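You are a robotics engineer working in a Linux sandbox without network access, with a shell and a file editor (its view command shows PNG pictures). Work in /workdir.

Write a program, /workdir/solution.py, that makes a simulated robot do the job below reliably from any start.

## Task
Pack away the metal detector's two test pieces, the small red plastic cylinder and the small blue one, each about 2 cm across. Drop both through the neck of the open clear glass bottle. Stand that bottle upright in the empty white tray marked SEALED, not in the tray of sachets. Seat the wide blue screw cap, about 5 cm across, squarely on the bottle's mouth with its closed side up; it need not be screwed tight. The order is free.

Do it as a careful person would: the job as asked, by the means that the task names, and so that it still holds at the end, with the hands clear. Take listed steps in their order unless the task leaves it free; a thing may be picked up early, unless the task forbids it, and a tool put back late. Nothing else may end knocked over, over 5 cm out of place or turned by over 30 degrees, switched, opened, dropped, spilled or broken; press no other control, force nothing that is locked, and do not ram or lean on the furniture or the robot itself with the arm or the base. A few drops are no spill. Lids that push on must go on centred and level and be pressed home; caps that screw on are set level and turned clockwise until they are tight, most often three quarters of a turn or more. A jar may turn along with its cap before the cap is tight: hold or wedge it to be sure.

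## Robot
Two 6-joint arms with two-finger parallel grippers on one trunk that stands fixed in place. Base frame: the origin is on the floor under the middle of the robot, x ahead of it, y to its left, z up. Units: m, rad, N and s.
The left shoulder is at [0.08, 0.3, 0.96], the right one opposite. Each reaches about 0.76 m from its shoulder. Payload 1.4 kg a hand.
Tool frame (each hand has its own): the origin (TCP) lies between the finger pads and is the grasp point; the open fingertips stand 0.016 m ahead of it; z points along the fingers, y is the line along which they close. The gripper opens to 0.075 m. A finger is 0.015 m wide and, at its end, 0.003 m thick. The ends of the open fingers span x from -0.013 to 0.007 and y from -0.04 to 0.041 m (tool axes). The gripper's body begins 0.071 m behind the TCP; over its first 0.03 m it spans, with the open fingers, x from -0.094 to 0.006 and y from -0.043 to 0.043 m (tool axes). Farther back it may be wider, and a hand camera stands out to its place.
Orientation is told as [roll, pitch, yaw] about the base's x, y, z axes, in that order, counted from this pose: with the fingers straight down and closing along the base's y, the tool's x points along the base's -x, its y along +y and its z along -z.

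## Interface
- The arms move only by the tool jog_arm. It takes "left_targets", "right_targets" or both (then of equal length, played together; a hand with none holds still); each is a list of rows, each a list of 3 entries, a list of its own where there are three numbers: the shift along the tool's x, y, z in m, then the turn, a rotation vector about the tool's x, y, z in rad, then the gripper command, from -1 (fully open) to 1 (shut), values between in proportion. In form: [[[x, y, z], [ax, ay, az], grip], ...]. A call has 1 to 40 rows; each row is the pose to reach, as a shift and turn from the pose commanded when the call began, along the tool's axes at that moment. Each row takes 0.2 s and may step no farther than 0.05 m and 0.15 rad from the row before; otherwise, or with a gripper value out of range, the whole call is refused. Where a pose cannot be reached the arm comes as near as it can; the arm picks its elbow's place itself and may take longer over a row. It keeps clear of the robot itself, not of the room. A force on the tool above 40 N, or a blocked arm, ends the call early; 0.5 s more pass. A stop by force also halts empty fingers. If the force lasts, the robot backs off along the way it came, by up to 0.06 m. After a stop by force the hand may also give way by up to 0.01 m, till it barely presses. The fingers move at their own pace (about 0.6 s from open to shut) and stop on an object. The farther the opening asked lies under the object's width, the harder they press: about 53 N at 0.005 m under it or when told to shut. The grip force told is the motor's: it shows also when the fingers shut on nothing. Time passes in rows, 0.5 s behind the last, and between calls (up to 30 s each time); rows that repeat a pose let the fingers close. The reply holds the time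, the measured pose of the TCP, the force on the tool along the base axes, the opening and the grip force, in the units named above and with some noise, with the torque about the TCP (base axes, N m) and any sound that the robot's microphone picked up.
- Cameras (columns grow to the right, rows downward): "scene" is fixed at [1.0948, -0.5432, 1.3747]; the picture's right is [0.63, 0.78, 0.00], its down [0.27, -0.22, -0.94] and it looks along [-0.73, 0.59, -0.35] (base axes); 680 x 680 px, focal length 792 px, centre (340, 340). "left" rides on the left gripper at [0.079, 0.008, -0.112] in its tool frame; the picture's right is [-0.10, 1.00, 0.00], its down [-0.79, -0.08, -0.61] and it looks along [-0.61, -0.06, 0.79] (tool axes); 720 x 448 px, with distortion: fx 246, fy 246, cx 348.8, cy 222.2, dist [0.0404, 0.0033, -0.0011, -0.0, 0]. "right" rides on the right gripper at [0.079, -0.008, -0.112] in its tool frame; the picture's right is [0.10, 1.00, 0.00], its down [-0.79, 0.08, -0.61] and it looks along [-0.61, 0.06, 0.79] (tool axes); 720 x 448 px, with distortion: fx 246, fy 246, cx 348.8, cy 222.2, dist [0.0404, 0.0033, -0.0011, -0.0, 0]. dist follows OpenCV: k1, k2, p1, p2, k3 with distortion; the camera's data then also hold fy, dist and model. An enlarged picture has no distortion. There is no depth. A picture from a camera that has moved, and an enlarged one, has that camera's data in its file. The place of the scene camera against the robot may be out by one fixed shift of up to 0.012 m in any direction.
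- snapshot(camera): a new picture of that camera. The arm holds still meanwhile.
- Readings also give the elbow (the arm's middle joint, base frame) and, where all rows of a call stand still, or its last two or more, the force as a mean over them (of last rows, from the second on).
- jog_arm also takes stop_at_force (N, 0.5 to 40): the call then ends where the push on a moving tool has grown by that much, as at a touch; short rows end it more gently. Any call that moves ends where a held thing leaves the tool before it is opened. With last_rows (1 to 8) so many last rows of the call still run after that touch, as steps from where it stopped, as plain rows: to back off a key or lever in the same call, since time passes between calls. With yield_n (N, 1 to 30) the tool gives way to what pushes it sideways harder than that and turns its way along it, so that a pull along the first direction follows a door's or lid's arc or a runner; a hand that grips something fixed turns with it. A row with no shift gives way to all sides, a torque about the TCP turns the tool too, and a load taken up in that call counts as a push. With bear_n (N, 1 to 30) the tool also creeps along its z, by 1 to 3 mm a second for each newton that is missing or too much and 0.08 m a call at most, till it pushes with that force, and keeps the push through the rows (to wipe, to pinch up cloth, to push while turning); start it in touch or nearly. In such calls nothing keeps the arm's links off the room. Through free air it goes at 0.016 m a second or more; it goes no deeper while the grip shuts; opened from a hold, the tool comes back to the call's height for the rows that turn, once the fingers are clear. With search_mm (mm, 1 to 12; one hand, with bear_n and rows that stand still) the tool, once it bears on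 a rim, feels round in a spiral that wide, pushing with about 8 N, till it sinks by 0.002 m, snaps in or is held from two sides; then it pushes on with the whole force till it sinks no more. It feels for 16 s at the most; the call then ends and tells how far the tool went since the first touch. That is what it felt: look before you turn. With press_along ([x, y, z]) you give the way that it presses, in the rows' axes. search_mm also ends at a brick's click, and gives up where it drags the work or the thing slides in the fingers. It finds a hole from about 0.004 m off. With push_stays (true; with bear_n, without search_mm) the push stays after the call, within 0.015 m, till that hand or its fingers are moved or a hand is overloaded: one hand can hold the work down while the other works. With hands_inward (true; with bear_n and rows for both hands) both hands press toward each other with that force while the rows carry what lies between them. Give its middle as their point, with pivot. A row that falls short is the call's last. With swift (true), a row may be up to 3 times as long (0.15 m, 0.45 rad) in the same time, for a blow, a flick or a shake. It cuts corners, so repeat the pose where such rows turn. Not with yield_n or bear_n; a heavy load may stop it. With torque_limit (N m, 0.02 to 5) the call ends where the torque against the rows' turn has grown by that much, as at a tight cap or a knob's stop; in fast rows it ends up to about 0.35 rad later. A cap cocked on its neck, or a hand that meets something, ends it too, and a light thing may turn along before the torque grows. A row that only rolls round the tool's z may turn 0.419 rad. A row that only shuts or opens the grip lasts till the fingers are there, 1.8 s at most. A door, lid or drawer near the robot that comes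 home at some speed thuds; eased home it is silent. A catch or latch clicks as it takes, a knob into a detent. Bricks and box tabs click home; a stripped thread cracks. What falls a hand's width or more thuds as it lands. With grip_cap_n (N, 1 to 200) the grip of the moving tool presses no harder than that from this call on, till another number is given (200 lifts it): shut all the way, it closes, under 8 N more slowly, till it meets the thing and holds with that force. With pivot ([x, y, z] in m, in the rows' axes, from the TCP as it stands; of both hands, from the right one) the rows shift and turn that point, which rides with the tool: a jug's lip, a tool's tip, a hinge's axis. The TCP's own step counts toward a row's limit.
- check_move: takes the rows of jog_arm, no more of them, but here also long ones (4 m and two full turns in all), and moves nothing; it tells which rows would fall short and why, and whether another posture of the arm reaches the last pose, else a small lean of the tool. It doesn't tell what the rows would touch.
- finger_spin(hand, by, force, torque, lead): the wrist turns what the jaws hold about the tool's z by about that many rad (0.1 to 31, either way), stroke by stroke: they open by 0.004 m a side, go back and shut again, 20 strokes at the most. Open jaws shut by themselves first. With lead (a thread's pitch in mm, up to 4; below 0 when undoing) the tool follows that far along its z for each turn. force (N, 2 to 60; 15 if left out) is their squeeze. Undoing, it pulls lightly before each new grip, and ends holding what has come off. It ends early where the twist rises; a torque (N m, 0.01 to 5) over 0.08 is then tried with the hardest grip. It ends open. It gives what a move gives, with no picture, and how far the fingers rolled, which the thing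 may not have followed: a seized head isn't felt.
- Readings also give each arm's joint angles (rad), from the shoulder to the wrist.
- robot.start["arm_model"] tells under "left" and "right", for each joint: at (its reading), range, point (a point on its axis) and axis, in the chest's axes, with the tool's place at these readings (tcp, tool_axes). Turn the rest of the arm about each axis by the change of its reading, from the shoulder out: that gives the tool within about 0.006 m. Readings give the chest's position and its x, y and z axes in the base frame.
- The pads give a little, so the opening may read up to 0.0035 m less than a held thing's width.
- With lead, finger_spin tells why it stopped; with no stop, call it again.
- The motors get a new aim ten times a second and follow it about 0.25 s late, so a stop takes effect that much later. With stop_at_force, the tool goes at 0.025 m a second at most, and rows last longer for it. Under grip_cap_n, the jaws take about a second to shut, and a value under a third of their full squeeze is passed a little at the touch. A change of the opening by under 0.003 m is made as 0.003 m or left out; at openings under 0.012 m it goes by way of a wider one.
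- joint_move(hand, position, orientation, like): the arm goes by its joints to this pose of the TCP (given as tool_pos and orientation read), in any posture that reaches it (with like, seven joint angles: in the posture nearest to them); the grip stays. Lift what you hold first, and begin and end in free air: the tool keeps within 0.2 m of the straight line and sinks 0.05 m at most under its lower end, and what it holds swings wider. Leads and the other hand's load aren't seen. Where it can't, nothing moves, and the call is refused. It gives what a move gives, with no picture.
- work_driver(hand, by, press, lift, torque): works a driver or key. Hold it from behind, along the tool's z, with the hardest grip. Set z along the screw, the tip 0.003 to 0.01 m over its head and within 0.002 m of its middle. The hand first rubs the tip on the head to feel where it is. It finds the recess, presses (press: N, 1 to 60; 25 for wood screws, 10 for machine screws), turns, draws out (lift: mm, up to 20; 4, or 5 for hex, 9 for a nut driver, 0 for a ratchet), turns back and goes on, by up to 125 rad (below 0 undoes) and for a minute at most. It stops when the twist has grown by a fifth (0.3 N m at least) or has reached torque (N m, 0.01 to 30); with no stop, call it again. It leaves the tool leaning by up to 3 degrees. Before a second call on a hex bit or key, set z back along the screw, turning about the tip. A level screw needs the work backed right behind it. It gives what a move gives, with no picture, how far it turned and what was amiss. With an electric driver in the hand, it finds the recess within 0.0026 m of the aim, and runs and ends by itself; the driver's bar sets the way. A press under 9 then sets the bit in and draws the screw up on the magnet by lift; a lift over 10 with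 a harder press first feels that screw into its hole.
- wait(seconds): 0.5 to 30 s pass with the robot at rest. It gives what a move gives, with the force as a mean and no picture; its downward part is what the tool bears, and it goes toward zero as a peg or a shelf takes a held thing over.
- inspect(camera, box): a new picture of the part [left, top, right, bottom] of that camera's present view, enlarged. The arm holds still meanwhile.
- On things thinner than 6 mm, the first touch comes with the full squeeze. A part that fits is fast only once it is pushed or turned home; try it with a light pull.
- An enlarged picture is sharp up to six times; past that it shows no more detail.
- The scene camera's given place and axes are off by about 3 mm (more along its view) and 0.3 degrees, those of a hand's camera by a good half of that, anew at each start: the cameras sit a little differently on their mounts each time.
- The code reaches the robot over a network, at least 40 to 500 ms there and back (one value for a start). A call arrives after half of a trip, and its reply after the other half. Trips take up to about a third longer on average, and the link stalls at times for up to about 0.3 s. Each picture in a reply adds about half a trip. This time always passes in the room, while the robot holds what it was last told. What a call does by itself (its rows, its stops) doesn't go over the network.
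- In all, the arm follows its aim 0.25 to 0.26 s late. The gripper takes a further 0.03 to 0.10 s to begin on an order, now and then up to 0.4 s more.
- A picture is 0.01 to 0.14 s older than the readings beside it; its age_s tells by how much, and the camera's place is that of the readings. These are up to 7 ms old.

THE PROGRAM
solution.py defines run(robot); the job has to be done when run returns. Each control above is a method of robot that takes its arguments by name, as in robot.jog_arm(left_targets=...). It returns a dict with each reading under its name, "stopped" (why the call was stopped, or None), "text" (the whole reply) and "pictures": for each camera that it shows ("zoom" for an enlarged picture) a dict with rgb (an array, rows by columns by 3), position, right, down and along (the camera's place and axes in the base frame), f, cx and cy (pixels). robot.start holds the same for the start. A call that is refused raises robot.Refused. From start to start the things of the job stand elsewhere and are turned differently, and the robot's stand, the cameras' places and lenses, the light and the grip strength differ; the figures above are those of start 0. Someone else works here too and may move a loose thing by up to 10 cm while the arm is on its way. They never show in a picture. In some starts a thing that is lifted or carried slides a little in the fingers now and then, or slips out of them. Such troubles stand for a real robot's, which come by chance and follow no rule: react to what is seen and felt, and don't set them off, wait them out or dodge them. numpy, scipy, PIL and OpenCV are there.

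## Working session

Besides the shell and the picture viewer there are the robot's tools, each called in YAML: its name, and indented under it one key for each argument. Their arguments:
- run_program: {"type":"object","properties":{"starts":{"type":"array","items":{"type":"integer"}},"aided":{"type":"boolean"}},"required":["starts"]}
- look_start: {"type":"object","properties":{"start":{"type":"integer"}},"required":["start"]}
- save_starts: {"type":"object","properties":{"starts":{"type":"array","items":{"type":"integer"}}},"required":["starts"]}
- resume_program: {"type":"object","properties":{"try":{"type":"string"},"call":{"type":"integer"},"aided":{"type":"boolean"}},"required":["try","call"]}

Start 0 reads:
time: 0.0
left_tool_pos: [0.3048, 0.2977, 0.8844]
left_orientation: [-0.007, 0.002, -0.01]
left_force: [-0.3, -0.6, -0.3]
left_torque: [0.0, -0.01, 0.0]
left_opening: 0.075
left_grasp_force: 0.0
left_joint angles: [0.007, 0.14, 0.0, 2.066, 0.939, 1.564, -0.003]
left_elbow: [0.1171, 0.2999, 1.2211]
right_tool_pos: [0.3062, -0.2999, 0.8844]
right_orientation: [0.005, -0.003, 0.0]
right_force: [0.3, -0.2, 0.1]
right_torque: [-0.02, 0.0, 0.01]
right_opening: 0.075
right_grasp_force: 0.1
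right_joint angles: [-0.003, 0.138, 0.0, 2.066, 0.934, 1.566, -0.003]
right_elbow: [0.116, -0.3001, 1.2211]
chest position: [0.0001, 0.0, 0.96]
chest axes: [[1.0, 0.0, 0.0], [0.0, 1.0, 0.0], [0.0, 0.0, 1.0]]
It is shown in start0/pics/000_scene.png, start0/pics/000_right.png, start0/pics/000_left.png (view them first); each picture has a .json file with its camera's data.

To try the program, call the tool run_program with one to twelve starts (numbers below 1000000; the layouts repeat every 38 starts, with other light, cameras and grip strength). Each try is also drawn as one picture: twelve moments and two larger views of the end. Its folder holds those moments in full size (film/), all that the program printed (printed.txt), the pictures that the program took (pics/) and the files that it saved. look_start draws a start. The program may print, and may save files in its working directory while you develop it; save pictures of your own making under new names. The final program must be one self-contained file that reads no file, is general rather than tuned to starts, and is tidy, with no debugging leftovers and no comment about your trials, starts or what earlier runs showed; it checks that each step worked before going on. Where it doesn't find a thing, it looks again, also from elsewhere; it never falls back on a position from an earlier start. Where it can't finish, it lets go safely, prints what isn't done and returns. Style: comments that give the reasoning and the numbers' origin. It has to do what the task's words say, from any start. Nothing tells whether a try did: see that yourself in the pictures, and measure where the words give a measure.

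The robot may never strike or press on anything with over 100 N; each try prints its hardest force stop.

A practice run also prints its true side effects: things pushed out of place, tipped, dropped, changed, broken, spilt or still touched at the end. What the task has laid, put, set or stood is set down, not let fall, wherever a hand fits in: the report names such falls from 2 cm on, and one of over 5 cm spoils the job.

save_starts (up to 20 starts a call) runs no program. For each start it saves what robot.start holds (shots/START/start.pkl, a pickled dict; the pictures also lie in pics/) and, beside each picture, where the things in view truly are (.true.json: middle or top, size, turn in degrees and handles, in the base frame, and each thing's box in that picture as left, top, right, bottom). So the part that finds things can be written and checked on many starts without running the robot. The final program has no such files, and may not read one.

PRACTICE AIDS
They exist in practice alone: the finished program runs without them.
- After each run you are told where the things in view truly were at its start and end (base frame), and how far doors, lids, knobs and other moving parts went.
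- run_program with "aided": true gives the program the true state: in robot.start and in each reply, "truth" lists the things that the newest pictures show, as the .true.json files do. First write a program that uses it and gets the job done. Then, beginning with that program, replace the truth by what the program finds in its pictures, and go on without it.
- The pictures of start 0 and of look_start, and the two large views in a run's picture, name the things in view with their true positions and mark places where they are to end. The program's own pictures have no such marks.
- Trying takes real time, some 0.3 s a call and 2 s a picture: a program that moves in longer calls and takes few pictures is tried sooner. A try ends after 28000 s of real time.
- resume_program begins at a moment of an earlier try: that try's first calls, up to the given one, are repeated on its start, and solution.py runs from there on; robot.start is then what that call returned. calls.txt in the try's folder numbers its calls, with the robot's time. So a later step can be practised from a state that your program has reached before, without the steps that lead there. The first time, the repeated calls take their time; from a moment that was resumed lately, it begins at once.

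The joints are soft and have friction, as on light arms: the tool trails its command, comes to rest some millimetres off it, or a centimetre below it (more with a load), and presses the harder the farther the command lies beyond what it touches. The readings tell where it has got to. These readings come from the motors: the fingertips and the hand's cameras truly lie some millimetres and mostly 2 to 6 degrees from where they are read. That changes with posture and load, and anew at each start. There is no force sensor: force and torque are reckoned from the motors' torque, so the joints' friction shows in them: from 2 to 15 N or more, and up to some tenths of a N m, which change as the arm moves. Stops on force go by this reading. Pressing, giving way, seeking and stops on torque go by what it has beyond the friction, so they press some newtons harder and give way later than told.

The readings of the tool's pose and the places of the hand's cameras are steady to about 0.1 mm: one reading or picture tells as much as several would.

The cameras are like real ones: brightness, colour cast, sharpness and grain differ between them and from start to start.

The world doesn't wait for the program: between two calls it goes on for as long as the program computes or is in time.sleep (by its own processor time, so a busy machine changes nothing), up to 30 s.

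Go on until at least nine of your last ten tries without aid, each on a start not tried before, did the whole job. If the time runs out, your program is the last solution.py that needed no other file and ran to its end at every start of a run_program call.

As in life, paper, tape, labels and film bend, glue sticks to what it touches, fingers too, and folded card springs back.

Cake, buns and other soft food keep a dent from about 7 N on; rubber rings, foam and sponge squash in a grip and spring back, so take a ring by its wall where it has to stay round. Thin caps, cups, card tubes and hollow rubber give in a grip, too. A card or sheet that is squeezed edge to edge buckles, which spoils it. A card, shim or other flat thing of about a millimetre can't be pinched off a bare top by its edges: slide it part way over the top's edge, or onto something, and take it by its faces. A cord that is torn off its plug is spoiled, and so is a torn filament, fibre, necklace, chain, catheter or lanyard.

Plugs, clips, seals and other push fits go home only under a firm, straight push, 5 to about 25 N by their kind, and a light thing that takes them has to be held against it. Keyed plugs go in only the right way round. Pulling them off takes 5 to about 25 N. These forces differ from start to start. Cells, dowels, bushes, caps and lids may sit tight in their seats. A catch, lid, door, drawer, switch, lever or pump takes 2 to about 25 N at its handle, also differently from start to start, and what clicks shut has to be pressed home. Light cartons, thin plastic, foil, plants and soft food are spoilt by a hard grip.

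```bash
cd /workdir; ls -laR . | head -50; for f in start0/pics/*.json; do echo $f; cat $f; echo; done; nproc; free -g; python3 -c "import cv2, scipy, numpy; print(cv2.__version__, scipy.__version__, numpy.__version__)"; pip list 2>/dev/null
```

```text
.:
total 16
drwxr-xr-x  4 agent agent 4096 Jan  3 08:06 .
drwxr-xr-x 22 root  root  4096 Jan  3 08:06 ..
drwxr-xr-x  2 agent agent 4096 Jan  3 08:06 pics
drwxr-xr-x  3 agent agent 4096 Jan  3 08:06 start0

./pics:
total 8
drwxr-xr-x 2 agent agent 4096 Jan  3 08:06 .
drwxr-xr-x 4 agent agent 4096 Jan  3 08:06 ..

./start0:
total 12
drwxr-xr-x 3 agent agent 4096 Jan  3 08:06 .
drwxr-xr-x 4 agent agent 4096 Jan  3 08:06 ..
drwxr-xr-x 2 agent agent 4096 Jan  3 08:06 pics

./start0/pics:
total 1492
drwxr-xr-x 2 agent agent   4096 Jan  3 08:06 .
drwxr-xr-x 3 agent agent   4096 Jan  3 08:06 ..
-rw-r--r-- 1 agent agent    273 Jan  1  1970 000_left.json
-rw-r--r-- 1 agent agent 441558 Jan  1  1970 000_left.png
-rw-r--r-- 1 agent agent    274 Jan  1  1970 000_right.json
-rw-r--r-- 1 agent agent 464223 Jan  1  1970 000_right.png
-rw-r--r-- 1 agent agent    198 Jan  1  1970 000_scene.json
-rw-r--r-- 1 agent agent 596305 Jan  1  1970 000_scene.png
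start0/pics/000_left.json
{"position": [0.2262, 0.3073, 0.997], "right": [0.1095, 0.994, -0.0078], "down": [0.7875, -0.0819, 0.6109], "along": [0.6066, -0.0731, -0.7916], "f": 246.0, "cx": 348.8, "cy": 222.2, "fy": 246.0, "dist": [0.0404, 0.0033, -0.0011, -0.0, 0], "model": "radial", "age_s": 0.08}
start0/pics/000_right.json
{"position": [0.2269, -0.3085, 0.9965], "right": [-0.0956, 0.9954, 0.0042], "down": [0.7851, 0.0728, 0.615], "along": [0.6119, 0.0621, -0.7885], "f": 246.0, "cx": 348.8, "cy": 222.2, "fy": 246.0, "dist": [0.0404, 0.0033, -0.0011, -0.0, 0], "model": "radial", "age_s": 0.106}
start0/pics/000_scene.json
{"position": [1.0948, -0.5432, 1.3747], "right": [0.6285, 0.7778, 0.0], "down": [0.2749, -0.2222, -0.9354], "along": [-0.7276, 0.5879, -0.3535], "f": 792.4, "cx": 340.0, "cy": 340.0, "age_s": 0.093}
2
               total        used        free      shared  buff/cache   available
Mem:               3           0           3           0           0           3
Swap:              0           0           0
4.12.0 1.16.1 2.3.5
```

View /workdir/start0/pics/000_scene.png

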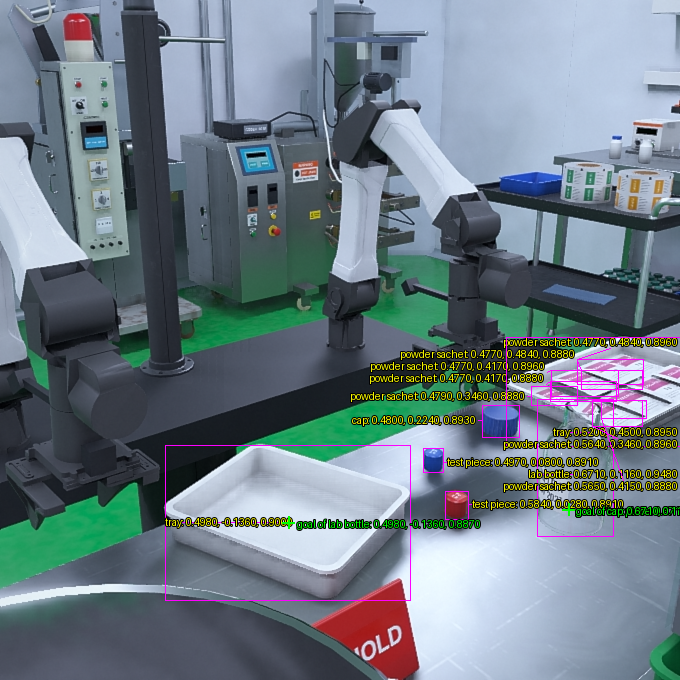

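View /workdir/start0/pics/000_right.png

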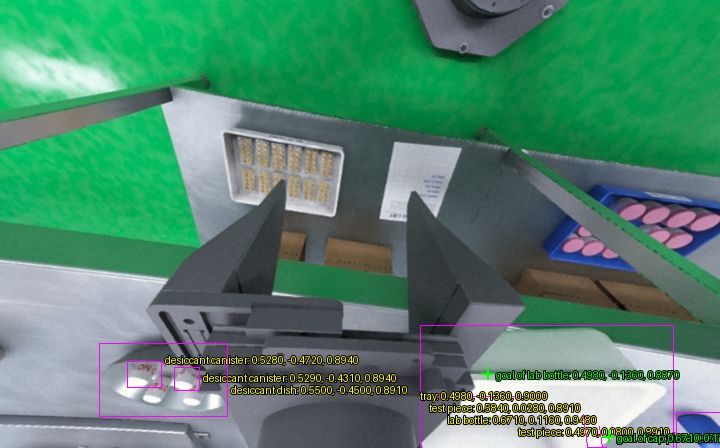

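View /workdir/start0/pics/000_left.png

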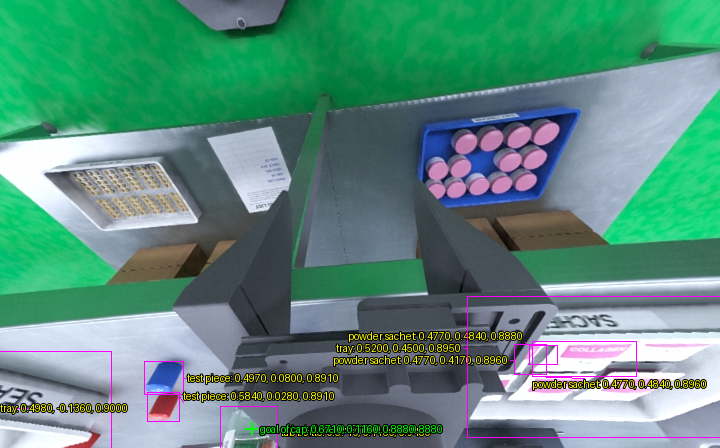

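save_starts:
  starts: [0,1,2,3,4,5,6,7,8,9,10,11,12,13,14,15,16,17,18,19]

```text
shots/0: start.pkl, pics/000_scene.true.json, pics/000_right.true.json, pics/000_left.true.json
shots/1: start.pkl, pics/000_scene.true.json, pics/000_right.true.json, pics/000_left.true.json
shots/2: start.pkl, pics/000_scene.true.json, pics/000_right.true.json, pics/000_left.true.json
shots/3: start.pkl, pics/000_scene.true.json, pics/000_right.true.json, pics/000_left.true.json
shots/4: start.pkl, pics/000_scene.true.json, pics/000_right.true.json, pics/000_left.true.json
shots/5: start.pkl, pics/000_scene.true.json, pics/000_right.true.json, pics/000_left.true.json
shots/6: start.pkl, pics/000_scene.true.json, pics/000_right.true.json, pics/000_left.true.json
shots/7: start.pkl, pics/000_scene.true.json, pics/000_right.true.json, pics/000_left.true.json
shots/8: start.pkl, pics/000_scene.true.json, pics/000_right.true.json, pics/000_left.true.json
shots/9: start.pkl, pics/000_scene.true.json, pics/000_right.true.json, pics/000_left.true.json
shots/10: start.pkl, pics/000_scene.true.json, pics/000_right.true.json, pics/000_left.true.json
shots/11: start.pkl, pics/000_scene.true.json, pics/000_right.true.json, pics/000_left.true.json
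shots/12: start.pkl, pics/000_scene.true.json, pics/000_right.true.json, pics/000_left.true.json
shots/13: start.pkl, pics/000_scene.true.json, pics/000_right.true.json, pics/000_left.true.json
shots/14: start.pkl, pics/000_scene.true.json, pics/000_right.true.json, pics/000_left.true.json
shots/15: start.pkl, pics/000_scene.true.json, pics/000_right.true.json, pics/000_left.true.json
shots/16: start.pkl, pics/000_scene.true.json, pics/000_right.true.json, pics/000_left.true.json
shots/17: start.pkl, pics/000_scene.true.json, pics/000_right.true.json, pics/000_left.true.json
shots/18: start.pkl, pics/000_scene.true.json, pics/000_right.true.json, pics/000_left.true.json
shots/19: start.pkl, pics/000_scene.true.json, pics/000_right.true.json, pics/000_left.true.json
```

```bash
cd /workdir; ls shots/0 shots/0/pics; cat shots/0/pics/000_scene.true.json; echo; python3 -c "
import pickle
d=pickle.load(open('shots/0/start.pkl','rb'))
for k,v in d.items():
    if k=='pictures':
        for c,p in v.items(): print(c,{a:(b.shape if hasattr(b,'shape') else b) for a,b in p.items()})
    else: print(k,':',v)
"
```

```text
shots/0:
pics
start.pkl

shots/0/pics:
000_left.json
000_left.png
000_left.true.json
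000_right.json
000_right.png
000_right.true.json
000_scene.json
000_scene.png
000_scene.true.json
{"time_s": 0.0, "things": [{"name": "test piece", "centre": [0.497, 0.08, 0.891], "size": [0.024, 0.023, 0.022], "yaw": 21.0, "tilt": 0, "foot_top_z": [0.88, 0.902], "box": [423, 448, 443, 472]}, {"name": "lab bottle", "centre": [0.671, 0.116, 0.948], "size": [0.07, 0.07, 0.136], "yaw": -23.0, "tilt": 0, "foot_top_z": [0.88, 1.016], "box": [537, 399, 613, 536]}, {"name": "test piece", "centre": [0.584, 0.028, 0.891], "size": [0.024, 0.023, 0.022], "yaw": 2.0, "tilt": 0, "foot_top_z": [0.88, 0.902], "box": [445, 491, 468, 519]}, {"name": "tray", "centre": [0.498, -0.136, 0.9], "size": [0.2, 0.16, 0.04], "yaw": -160.0, "tilt": 0, "foot_top_z": [0.88, 0.92], "box": [165, 445, 410, 600]}, {"name": "cap", "centre": [0.48, 0.224, 0.893], "size": [0.047, 0.047, 0.026], "yaw": 90.0, "tilt": 0, "foot_top_z": [0.88, 0.906], "box": [482, 405, 519, 437]}, {"name": "powder sachet", "centre": [0.479, 0.346, 0.888], "size": [0.058, 0.078, 0.008], "yaw": 89.0, "tilt": 0, "foot_top_z": [0.884, 0.892], "box": [531, 386, 577, 405]}, {"name": "powder sachet", "centre": [0.477, 0.417, 0.888], "size": [0.058, 0.078, 0.008], "yaw": 88.0, "tilt": 0, "foot_top_z": [0.884, 0.892], "box": [550, 381, 616, 401]}, {"name": "powder sachet", "centre": [0.477, 0.417, 0.896], "size": [0.058, 0.078, 0.008], "yaw": 87.0, "tilt": 0, "foot_top_z": [0.892, 0.9], "box": [551, 370, 618, 396]}, {"name": "powder sachet", "centre": [0.477, 0.484, 0.888], "size": [0.058, 0.078, 0.008], "yaw": 93.0, "tilt": 0, "foot_top_z": [0.884, 0.892], "box": [581, 370, 642, 389]}, {"name": "powder sachet", "centre": [0.477, 0.484, 0.896], "size": [0.058, 0.078, 0.008], "yaw": 90.0, "tilt": 0, "foot_top_z": [0.892, 0.9], "box": [577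, 359, 643, 384]}, {"name": "desiccant canister", "centre": [0.529, -0.431, 0.894], "size": [0.017, 0.017, 0.02], "yaw": 80.0, "tilt": 0, "foot_top_z": [0.884, 0.904]}, {"name": "tray", "centre": [0.52, 0.45, 0.895], "size": [0.3, 0.19, 0.03], "yaw": -90.0, "tilt": 0, "foot_top_z": [0.88, 0.91], "box": [506, 337, 680, 446]}, {"name": "powder sachet", "centre": [0.564, 0.346, 0.896], "size": [0.058, 0.078, 0.008], "yaw": 92.0, "tilt": 0, "foot_top_z": [0.892, 0.9], "box": [592, 400, 642, 426]}, {"name": "desiccant canister", "centre": [0.528, -0.472, 0.894], "size": [0.017, 0.017, 0.02], "yaw": -72.0, "tilt": 0, "foot_top_z": [0.884, 0.904]}, {"name": "desiccant dish", "centre": [0.55, -0.45, 0.891], "size": [0.12, 0.12, 0.021], "yaw": 90.0, "tilt": 0, "foot_top_z": [0.88, 0.901]}, {"name": "powder sachet", "centre": [0.565, 0.415, 0.888], "size": [0.058, 0.078, 0.008], "yaw": 89.0, "tilt": 0, "foot_top_z": [0.884, 0.892], "box": [601, 400, 646, 418]}]}
stopped : None
text : time: 0.0
left_tool_pos: [0.3048, 0.2977, 0.8844]
left_orientation: [-0.007, 0.002, -0.01]
left_force: [-0.3, -0.6, -0.3]
left_torque: [0.0, -0.01, 0.0]
left_opening: 0.075
left_grasp_force: 0.0
left_joint angles: [0.007, 0.14, 0.0, 2.066, 0.939, 1.564, -0.003]
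left_elbow: [0.1171, 0.2999, 1.2211]
right_tool_pos: [0.3062, -0.2999, 0.8844]
right_orientation: [0.005, -0.003, 0.0]
right_force: [0.3, -0.2, 0.1]
right_torque: [-0.02, 0.0, 0.01]
right_opening: 0.075
right_grasp_force: 0.1
right_joint angles: [-0.003, 0.138, 0.0, 2.066, 0.934, 1.566, -0.003]
right_elbow: [0.116, -0.3001, 1.2211]
chest position: [0.0001, 0.0, 0.96]
chest axes: [[1.0, 0.0, 0.0], [0.0, 1.0, 0.0], [0.0, 0.0, 1.0]]
time : 0.0
left_tool_pos : [0.3048, 0.2977, 0.8844]
left_orientation : [-0.007, 0.002, -0.01]
left_force : [-0.3, -0.6, -0.3]
left_torque : [0.0, -0.01, 0.0]
left_opening : 0.075
left_grasp_force : 0.0
left_joint angles : [0.007, 0.14, 0.0, 2.066, 0.939, 1.564, -0.003]
left_elbow : [0.1171, 0.2999, 1.2211]
right_tool_pos : [0.3062, -0.2999, 0.8844]
right_orientation : [0.005, -0.003, 0.0]
right_force : [0.3, -0.2, 0.1]
right_torque : [-0.02, 0.0, 0.01]
right_opening : 0.075
right_grasp_force : 0.1
right_joint angles : [-0.003, 0.138, 0.0, 2.066, 0.934, 1.566, -0.003]
right_elbow : [0.116, -0.3001, 1.2211]
chest position : [0.0001, 0.0, 0.96]
chest axes : [[1.0, 0.0, 0.0], [0.0, 1.0, 0.0], [0.0, 0.0, 1.0]]
scene {'position': (3,), 'right': (3,), 'down': (3,), 'along': (3,), 'f': 792.4, 'cx': 340.0, 'cy': 340.0, 'age_s': 0.093, 'rgb': (680, 680, 3)}
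right {'position': (3,), 'right': (3,), 'down': (3,), 'along': (3,), 'f': 246.0, 'cx': 348.8, 'cy': 222.2, 'fy': 246.0, 'dist': (5,), 'model': 'radial', 'age_s': 0.106, 'rgb': (448, 720, 3)}
left {'position': (3,), 'right': (3,), 'down': (3,), 'along': (3,), 'f': 246.0, 'cx': 348.8, 'cy': 222.2, 'fy': 246.0, 'dist': (5,), 'model': 'radial', 'age_s': 0.08, 'rgb': (448, 720, 3)}
arm_model : {'left': {'at': [0.00646, 0.13928, 0.0, 2.0663, 0.93829, 1.56451, -0.00384], 'range': [[-2.58309, 3.01942], [-1.53589, 2.05949], [0.0, 0.0], [0.03491, 3.05433], [-1.53589, 1.53589], [0.03491, 3.10669], [-2.05949, 2.05949]], 'point': [[0.06, 0.3, -0.0409], [0.08, 0.2998, 0.0], [0.08, 0.2998, 0.0], [0.1167, 0.2996, 0.2614], [0.3495, 0.2981, 0.1645], [0.3888, 0.2979, 0.0904], [0.3493, 0.2979, 0.0552]], 'axis': [[0.0, 0.0, -1.0], [0.0064, 1.0, 0.0], [0.0, 0.0, 0.0], [0.0064, 1.0, 0.0], [0.0064, 1.0, 0.0], [1.0, -0.0064, -0.0024], [0.0024, 0.0063, 1.0]], 'slides': [False, False, False, False, False, False, False], 'tcp': [0.3049, 0.2975, -0.0757], 'tool_axes': [[-0.9999, 0.0103, 0.0024], [0.0103, 0.9999, -0.0063], [-0.0024, -0.0063, -1.0]]}, 'right': {'at': [-0.00332, 0.13858, 0.0, 2.06577, 0.9341, 1.56504, -0.00314], 'range': [[-2.58309, 3.01942], [-1.53589, 2.05949], [0.0, 0.0], [0.03491, 3.05433], [-1.53589, 1.53589], [0.03491, 3.10669], [-2.05949, 2.05949]], 'point': [[0.06, -0.3, -0.0409], [0.08, -0.3, 0.0], [0.08, -0.3, 0.0], [0.1165, -0.3002, 0.2615], [0.3494, -0.3009, 0.1648], [0.3892, -0.3011, 0.0909], [0.3498, -0.3008, 0.0555]], 'axis': [[0.0, 0.0, 1.0], [0.0033, 1.0, 0.0], [0.0, 0.0, 0.0], [0.0033, 1.0, 0.0], [0.0033, 1.0, 0.0], [-1.0, 0.0033, -0.0033], [0.0033, 0.0058, -1.0]], 'slides': [False, False, False, False, False, False, False], 'tcp': [0.3062, -0.3, -0.0756], 'tool_axes':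 [[-1.0, 0.0002, -0.0033], [0.0002, 1.0, 0.0058], [0.0033, 0.0058, -1.0]]}}
```

```bash
cd /workdir; mkdir -p dev; cat > dev/summ.py <<'E'
import json,glob,pickle,sys,os
import numpy as np
def truth(s):
    out={}
    for c in ('scene','left','right'):
        for t in json.load(open(f'/workdir/shots/{s}/pics/000_{c}.true.json'))['things']:
            out.setdefault((t['name'],tuple(t.get('centre',t.get('top',[])))),t)
    return list(out.values())
if __name__=='__main__':
  for s in sorted(int(x) for x in os.listdir('shots')):
    d=pickle.load(open(f'shots/{s}/start.pkl','rb'))
    p=d['pictures']['scene']
    print('==',s,'cam',p['position'],p['along'],p['f'],'L',d['left_tool_pos'],'R',d['right_tool_pos'],d['chest position'])
    oth=set()
    for t in sorted(truth(s),key=lambda t:t['name']):
        if t['name'] in('test piece','lab bottle','cap','tray'):
            print('   ',t['name'],t['centre'],t['size'],t['yaw'],t['tilt'])
        else: oth.add(t['name'])
    print('   ',oth)
E
python3 dev/summ.py
python3 - <<'E'
import pickle,cv2,numpy as np
for k in range(0,20,6):
    ims=[]
    for s in range(k,k+6):
        try: im=pickle.load(open(f'/workdir/shots/{s}/start.pkl','rb'))['pictures']['scene']['rgb'][:,:,::-1].copy()
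        except: im=np.zeros((680,680,3),np.uint8)
        cv2.putText(im,str(s),(10,30),0,1,(0,255,255),2); ims.append(im)
    cv2.imwrite(f'/workdir/dev/m{k}.jpg',np.vstack([np.hstack(ims[:3]),np.hstack(ims[3:])]))
E
```

```text
== 0 cam [ 1.0948 -0.5432  1.3747] [-0.7276  0.5879 -0.3535] 792.4 L [0.3048, 0.2977, 0.8844] R [0.3062, -0.2999, 0.8844] [0.0001, 0.0, 0.96]
    cap [0.48, 0.224, 0.893] [0.047, 0.047, 0.026] 90.0 0
    lab bottle [0.671, 0.116, 0.948] [0.07, 0.07, 0.136] -23.0 0
    test piece [0.497, 0.08, 0.891] [0.024, 0.023, 0.022] 21.0 0
    test piece [0.584, 0.028, 0.891] [0.024, 0.023, 0.022] 2.0 0
    tray [0.498, -0.136, 0.9] [0.2, 0.16, 0.04] -160.0 0
    tray [0.52, 0.45, 0.895] [0.3, 0.19, 0.03] -90.0 0
    {'desiccant canister', 'desiccant dish', 'powder sachet'}
== 1 cam [ 0.9119 -0.7152  1.3916] [-0.4816  0.7939 -0.3712] 823.3 L [0.3062, 0.2997, 0.8843] R [0.3057, -0.3002, 0.8842] [0.0001, 0.0001, 0.9601]
    cap [0.523, 0.25, 0.893] [0.047, 0.047, 0.026] 90.0 0
    lab bottle [0.698, 0.078, 0.948] [0.07, 0.07, 0.136] -61.0 0
    test piece [0.531, 0.086, 0.891] [0.024, 0.023, 0.022] 6.0 0
    test piece [0.458, 0.091, 0.891] [0.024, 0.023, 0.022] 84.0 0
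    tray [0.515, -0.107, 0.9] [0.2, 0.16, 0.04] -59.0 0
    tray [0.52, 0.55, 0.895] [0.3, 0.19, 0.03] -90.0 0
    {'desiccant canister', 'pill bottle', 'desiccant dish', 'powder sachet'}
== 2 cam [ 0.7423 -0.7409  1.3701] [-0.3771  0.8522 -0.3627] 770.8 L [0.3075, 0.3, 0.8844] R [0.3059, -0.2983, 0.8845] [0.0001, -0.0, 0.9601]
    cap [0.48, 0.169, 0.893] [0.047, 0.047, 0.026] 90.0 0
    lab bottle [0.635, 0.14, 0.948] [0.07, 0.07, 0.136] 97.0 0
    test piece [0.454, 0.016, 0.891] [0.024, 0.023, 0.022] 94.0 0
    test piece [0.443, 0.11, 0.891] [0.024, 0.023, 0.022] -45.0 0
    tray [0.494, -0.157, 0.9] [0.2, 0.16, 0.04] 2.0 0
    tray [0.52, 0.55, 0.895] [0.3, 0.19, 0.03] -90.0 0
    {'desiccant canister', 'pill bottle', 'desiccant dish', 'powder sachet'}
== 3 cam [ 0.9983 -0.6145  1.4427] [-0.5687  0.6891 -0.4491] 799.2 L [0.3976, 0.3033, 0.8844] R [0.3964, -0.3011, 0.8843] [0.0001, -0.0, 0.9599]
    cap [0.53, 0.169, 0.893] [0.047, 0.047, 0.026] 90.0 0
    lab bottle [0.715, 0.084, 0.948] [0.07, 0.07, 0.136] 108.0 0
    test piece [0.614, -0.015, 0.891] [0.024, 0.023, 0.022] 150.0 0
    test piece [0.478, 0.129, 0.891] [0.024, 0.023, 0.022] -157.0 0
    tray [0.545, -0.142, 0.9] [0.2, 0.16, 0.04] 171.0 0
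    tray [0.57, 0.4, 0.895] [0.3, 0.19, 0.03] -90.0 0
    {'powder sachet'}
== 4 cam [ 1.1227 -0.6176  1.3412] [-0.702   0.6549 -0.2797] 856.1 L [0.3975, 0.2972, 0.8868] R [0.3987, -0.2991, 0.8859] [-0.0002, -0.0, 0.9601]
    cap [0.58, 0.212, 0.893] [0.047, 0.047, 0.026] 90.0 0
    lab bottle [0.685, 0.146, 0.948] [0.07, 0.07, 0.136] 113.0 0
    test piece [0.546, 0.02, 0.891] [0.024, 0.023, 0.022] 44.0 0
    test piece [0.664, 0.014, 0.891] [0.024, 0.023, 0.022] 115.0 0
    tray [0.599, -0.236, 0.9] [0.2, 0.16, 0.04] -33.0 0
    tray [0.62, 0.45, 0.895] [0.3, 0.19, 0.03] -90.0 0
    {'desiccant canister', 'powder sachet'}
== 5 cam [ 0.6039 -0.7994  1.4232] [-0.1695  0.8897 -0.424 ] 724.8 L [0.3968, 0.3006, 0.8849] R [0.3061, -0.3019, 0.8842] [0.0001, -0.0001, 0.9599]
    cap [0.53, 0.26, 0.893] [0.047, 0.047, 0.026] 90.0 0
    lab bottle [0.62, 0.239, 0.948] [0.07, 0.07, 0.136] 67.0 0
    test piece [0.579, 0.059, 0.891] [0.024, 0.023, 0.022] 132.0 0
    test piece [0.49, 0.202, 0.891] [0.024, 0.023, 0.022] 118.0 0
    tray [0.57, -0.189, 0.9] [0.2, 0.16, 0.04] -13.0 0
    tray [0.57, 0.45, 0.895] [0.3, 0.19, 0.03] -90.0 0
    {'powder sachet'}
== 6 cam [0.6298 0.7518 1.4591] [-0.1795 -0.8772 -0.4453] 865.4 L [0.3068, 0.301, 0.885] R [0.305, -0.2996, 0.8845] [0.0, 0.0, 0.96]
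    cap [0.513, 0.15, 0.893] [0.047, 0.047, 0.026] 90.0 0
    lab bottle [0.696, 0.082, 0.948] [0.07, 0.07, 0.136] -132.0 0
    test piece [0.428, -0.022, 0.891] [0.024, 0.023, 0.022] 163.0 0
    test piece [0.552, -0.003, 0.891] [0.024, 0.023, 0.022] 155.0 0
    tray [0.481, -0.251, 0.9] [0.2, 0.16, 0.04] -86.0 0
    tray [0.52, 0.45, 0.895] [0.3, 0.19, 0.03] -90.0 0
    {'desiccant canister', 'desiccant dish', 'powder sachet'}
== 7 cam [ 1.0829 -0.4747  1.4574] [-0.7294  0.5017 -0.465 ] 846.0 L [0.303, 0.3001, 0.8853] R [0.3057, -0.3, 0.8841] [-0.0001, -0.0, 0.9599]
    cap [0.526, 0.15, 0.893] [0.047, 0.047, 0.026] 90.0 0
    lab bottle [0.66, 0.065, 0.948] [0.07, 0.07, 0.136] 18.0 0
    test piece [0.617, -0.049, 0.891] [0.024, 0.023, 0.022] 119.0 0
    test piece [0.483, 0.083, 0.891] [0.024, 0.023, 0.022] -61.0 0
    tray [0.478, -0.184, 0.9] [0.2, 0.16, 0.04] -99.0 0
    tray [0.52, 0.45, 0.895] [0.3, 0.19, 0.03] -90.0 0
    {'desiccant canister', 'powder sachet'}
== 8 cam [0.84   0.7109 1.3833] [-0.3532 -0.8762 -0.3279] 927.0 L [0.3988, 0.2973, 0.8856] R [0.397, -0.3003, 0.8852] [-0.0, 0.0001, 0.96]
    cap [0.546, 0.1, 0.893] [0.047, 0.047, 0.026] 90.0 0
    lab bottle [0.576, -0.062, 0.948] [0.07, 0.07, 0.136] 73.0 0
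    test piece [0.637, -0.138, 0.891] [0.024, 0.023, 0.022] -130.0 0
    test piece [0.602, 0.052, 0.891] [0.024, 0.023, 0.022] -80.0 0
    tray [0.577, -0.287, 0.9] [0.2, 0.16, 0.04] 106.0 0
    tray [0.62, 0.4, 0.895] [0.3, 0.19, 0.03] -90.0 0
    {'desiccant canister', 'desiccant dish', 'powder sachet'}
== 9 cam [0.8901 0.7355 1.3928] [-0.4326 -0.8063 -0.4034] 810.3 L [0.3978, 0.3018, 0.8854] R [0.3979, -0.3007, 0.884] [0.0001, -0.0001, 0.9601]
    cap [0.58, 0.291, 0.893] [0.047, 0.047, 0.026] 90.0 0
    lab bottle [0.766, 0.188, 0.948] [0.07, 0.07, 0.136] 8.0 0
    test piece [0.531, 0.222, 0.891] [0.024, 0.023, 0.022] 94.0 0
    test piece [0.631, 0.241, 0.891] [0.024, 0.023, 0.022] 81.0 0
    tray [0.559, -0.027, 0.9] [0.2, 0.16, 0.04] 92.0 0
    tray [0.62, 0.5, 0.895] [0.3, 0.19, 0.03] -90.0 0
    {'desiccant canister', 'desiccant dish', 'powder sachet'}
== 10 cam [1.4792 0.6806 1.4237] [-0.8127 -0.5174 -0.2678] 934.1 L [0.3986, 0.299, 0.8852] R [0.3965, -0.2989, 0.8841] [0.0002, 0.0001, 0.96]
    cap [0.58, 0.151, 0.893] [0.047, 0.047, 0.026] 90.0 0
    lab bottle [0.736, 0.026, 0.948] [0.07, 0.07, 0.136] -58.0 0
    test piece [0.56, 0.066, 0.891] [0.024, 0.023, 0.022] -64.0 0
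    test piece [0.619, 0.05, 0.891] [0.024, 0.023, 0.022] -92.0 0
    tray [0.576, -0.194, 0.9] [0.2, 0.16, 0.04] -1.0 0
    tray [0.62, 0.4, 0.895] [0.3, 0.19, 0.03] -90.0 0
    {'powder sachet'}
== 11 cam [0.9631 0.7088 1.2325] [-0.5428 -0.8251 -0.1567] 737.5 L [0.3963, 0.3026, 0.8851] R [0.3961, -0.3009, 0.8841] [-0.0001, 0.0, 0.9598]
    cap [0.58, 0.265, 0.893] [0.047, 0.047, 0.026] 90.0 0
    lab bottle [0.689, 0.224, 0.948] [0.07, 0.07, 0.136] 96.0 0
    test piece [0.548, 0.196, 0.891] [0.024, 0.023, 0.022] -64.0 0
    test piece [0.553, 0.105, 0.891] [0.024, 0.023, 0.022] 6.0 0
    tray [0.624, -0.107, 0.9] [0.2, 0.16, 0.04] 54.0 0
    tray [0.62, 0.5, 0.895] [0.3, 0.19, 0.03] -90.0 0
    {'desiccant canister', 'desiccant dish', 'powder sachet'}
== 12 cam [ 0.9544 -0.7459  1.3805] [-0.4437  0.8025 -0.3989] 704.8 L [0.4009, 0.3011, 0.9022] R [0.3986, -0.3002, 0.8843] [-0.0, 0.0, 0.9599]
    cap [0.63, 0.132, 0.893] [0.047, 0.047, 0.026] 90.0 0
    lab bottle [0.711, 0.148, 0.948] [0.07, 0.07, 0.136] 176.0 0
    test piece [0.673, 0.036, 0.891] [0.024, 0.023, 0.022] -19.0 0
    test piece [0.585, 0.057, 0.891] [0.024, 0.023, 0.022] -145.0 0
    tray [0.68, -0.177, 0.9] [0.2, 0.16, 0.04] -122.0 0
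    tray [0.67, 0.5, 0.895] [0.3, 0.19, 0.03] -90.0 0
    {'desiccant canister', 'desiccant dish', 'powder sachet'}
== 13 cam [0.6396 0.8339 1.3128] [-0.0698 -0.9606 -0.269 ] 836.6 L [0.3994, 0.3014, 0.8859] R [0.3988, -0.3012, 0.8844] [0.0001, -0.0001, 0.9597]
    cap [0.63, 0.206, 0.893] [0.047, 0.047, 0.026] 90.0 0
    lab bottle [0.72, 0.099, 0.948] [0.07, 0.07, 0.136] 180.0 0
    test piece [0.658, 0.072, 0.891] [0.024, 0.023, 0.022] -85.0 0
    test piece [0.591, 0.134, 0.891] [0.024, 0.023, 0.022] 117.0 0
    tray [0.653, -0.178, 0.9] [0.2, 0.16, 0.04] 73.0 0
    tray [0.67, 0.45, 0.895] [0.3, 0.19, 0.03] -90.0 0
    {'desiccant canister', 'desiccant dish', 'powder sachet'}
== 14 cam [0.7667 0.7448 1.4249] [-0.2367 -0.9027 -0.3594] 934.1 L [0.3973, 0.3028, 0.8858] R [0.3942, -0.3001, 0.8853] [0.0, 0.0002, 0.9601]
    cap [0.58, 0.039, 0.893] [0.047, 0.047, 0.026] 90.0 0
    lab bottle [0.719, -0.002, 0.948] [0.07, 0.07, 0.136] 127.0 0
    test piece [0.56, -0.132, 0.891] [0.024, 0.023, 0.022] 29.0 0
    test piece [0.638, -0.145, 0.891] [0.024, 0.023, 0.022] 12.0 0
    tray [0.59, -0.338, 0.9] [0.2, 0.16, 0.04] -3.0 0
    tray [0.62, 0.4, 0.895] [0.3, 0.19, 0.03] -90.0 0
    {'desiccant canister', 'desiccant dish', 'powder sachet'}
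== 15 cam [1.0185 0.6954 1.3409] [-0.4277 -0.8637 -0.2667] 934.1 L [0.3935, 0.3007, 0.8902] R [0.3964, -0.3033, 0.8842] [0.0001, -0.0, 0.9599]
    cap [0.589, 0.1, 0.893] [0.047, 0.047, 0.026] 90.0 0
    lab bottle [0.717, -0.071, 0.948] [0.07, 0.07, 0.136] -74.0 0
    test piece [0.638, -0.097, 0.891] [0.024, 0.023, 0.022] 14.0 0
    test piece [0.603, 0.04, 0.891] [0.024, 0.023, 0.022] -1.0 0
    tray [0.639, -0.288, 0.9] [0.2, 0.16, 0.04] -44.0 0
    tray [0.67, 0.4, 0.895] [0.3, 0.19, 0.03] -90.0 0
    {'desiccant canister', 'desiccant dish', 'powder sachet'}
== 16 cam [1.1687 0.5562 1.319 ] [-0.7353 -0.6336 -0.2404] 746.3 L [0.397, 0.2987, 0.8849] R [0.3967, -0.3029, 0.8841] [0.0, -0.0001, 0.96]
    cap [0.614, 0.1, 0.893] [0.047, 0.047, 0.026] 90.0 0
    lab bottle [0.764, -0.087, 0.948] [0.07, 0.07, 0.136] -175.0 0
    test piece [0.563, -0.007, 0.891] [0.024, 0.023, 0.022] -157.0 0
    test piece [0.675, -0.007, 0.891] [0.024, 0.023, 0.022] -140.0 0
    tray [0.601, -0.256, 0.9] [0.2, 0.16, 0.04] 87.0 0
    tray [0.62, 0.4, 0.895] [0.3, 0.19, 0.03] -90.0 0
    {'desiccant canister', 'powder sachet'}
== 17 cam [ 0.8835 -0.6904  1.3844] [-0.4825  0.7866 -0.3854] 755.3 L [0.3063, 0.3022, 0.8847] R [0.3051, -0.3005, 0.884] [-0.0001, -0.0, 0.96]
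    cap [0.48, 0.22, 0.893] [0.047, 0.047, 0.026] 90.0 0
    lab bottle [0.646, 0.137, 0.948] [0.07, 0.07, 0.136] -109.0 0
    test piece [0.491, 0.02, 0.891] [0.024, 0.023, 0.022] -6.0 0
    test piece [0.466, 0.116, 0.891] [0.024, 0.023, 0.022] 36.0 0
    tray [0.561, -0.144, 0.9] [0.2, 0.16, 0.04] 87.0 0
    tray [0.52, 0.55, 0.895] [0.3, 0.19, 0.03] -90.0 0
    {'desiccant canister', 'pill bottle', 'desiccant dish', 'powder sachet'}
== 18 cam [0.9126 1.0412 1.4417] [-0.3349 -0.9016 -0.2737] 934.1 L [0.3982, 0.2983, 0.8865] R [0.398, -0.2996, 0.8855] [0.0002, -0.0001, 0.96]
    cap [0.53, 0.025, 0.893] [0.047, 0.047, 0.026] 90.0 0
    lab bottle [0.646, 0.005, 0.948] [0.07, 0.07, 0.136] -113.0 0
    test piece [0.498, -0.153, 0.891] [0.024, 0.023, 0.022] 62.0 0
    test piece [0.522, -0.07, 0.891] [0.024, 0.023, 0.022] -2.0 0
    tray [0.56, -0.305, 0.9] [0.2, 0.16, 0.04] 90.0 0
    tray [0.57, 0.4, 0.895] [0.3, 0.19, 0.03] -90.0 0
    {'powder sachet'}
== 19 cam [ 1.3186 -0.4071  1.3714] [-0.8286  0.4393 -0.3471] 793.9 L [0.3967, 0.304, 0.8856] R [0.3974, -0.3009, 0.8841] [-0.0001, 0.0001, 0.9599]
    cap [0.63, 0.267, 0.893] [0.047, 0.047, 0.026] 90.0 0
    lab bottle [0.749, 0.187, 0.948] [0.07, 0.07, 0.136] 153.0 0
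    test piece [0.738, 0.077, 0.891] [0.024, 0.023, 0.022] -84.0 0
    test piece [0.587, 0.214, 0.891] [0.024, 0.023, 0.022] -48.0 0
    tray [0.674, -0.087, 0.9] [0.2, 0.16, 0.04] -114.0 0
    tray [0.67, 0.5, 0.895] [0.3, 0.19, 0.03] -90.0 0
    {'desiccant canister', 'desiccant dish', 'powder sachet'}
```

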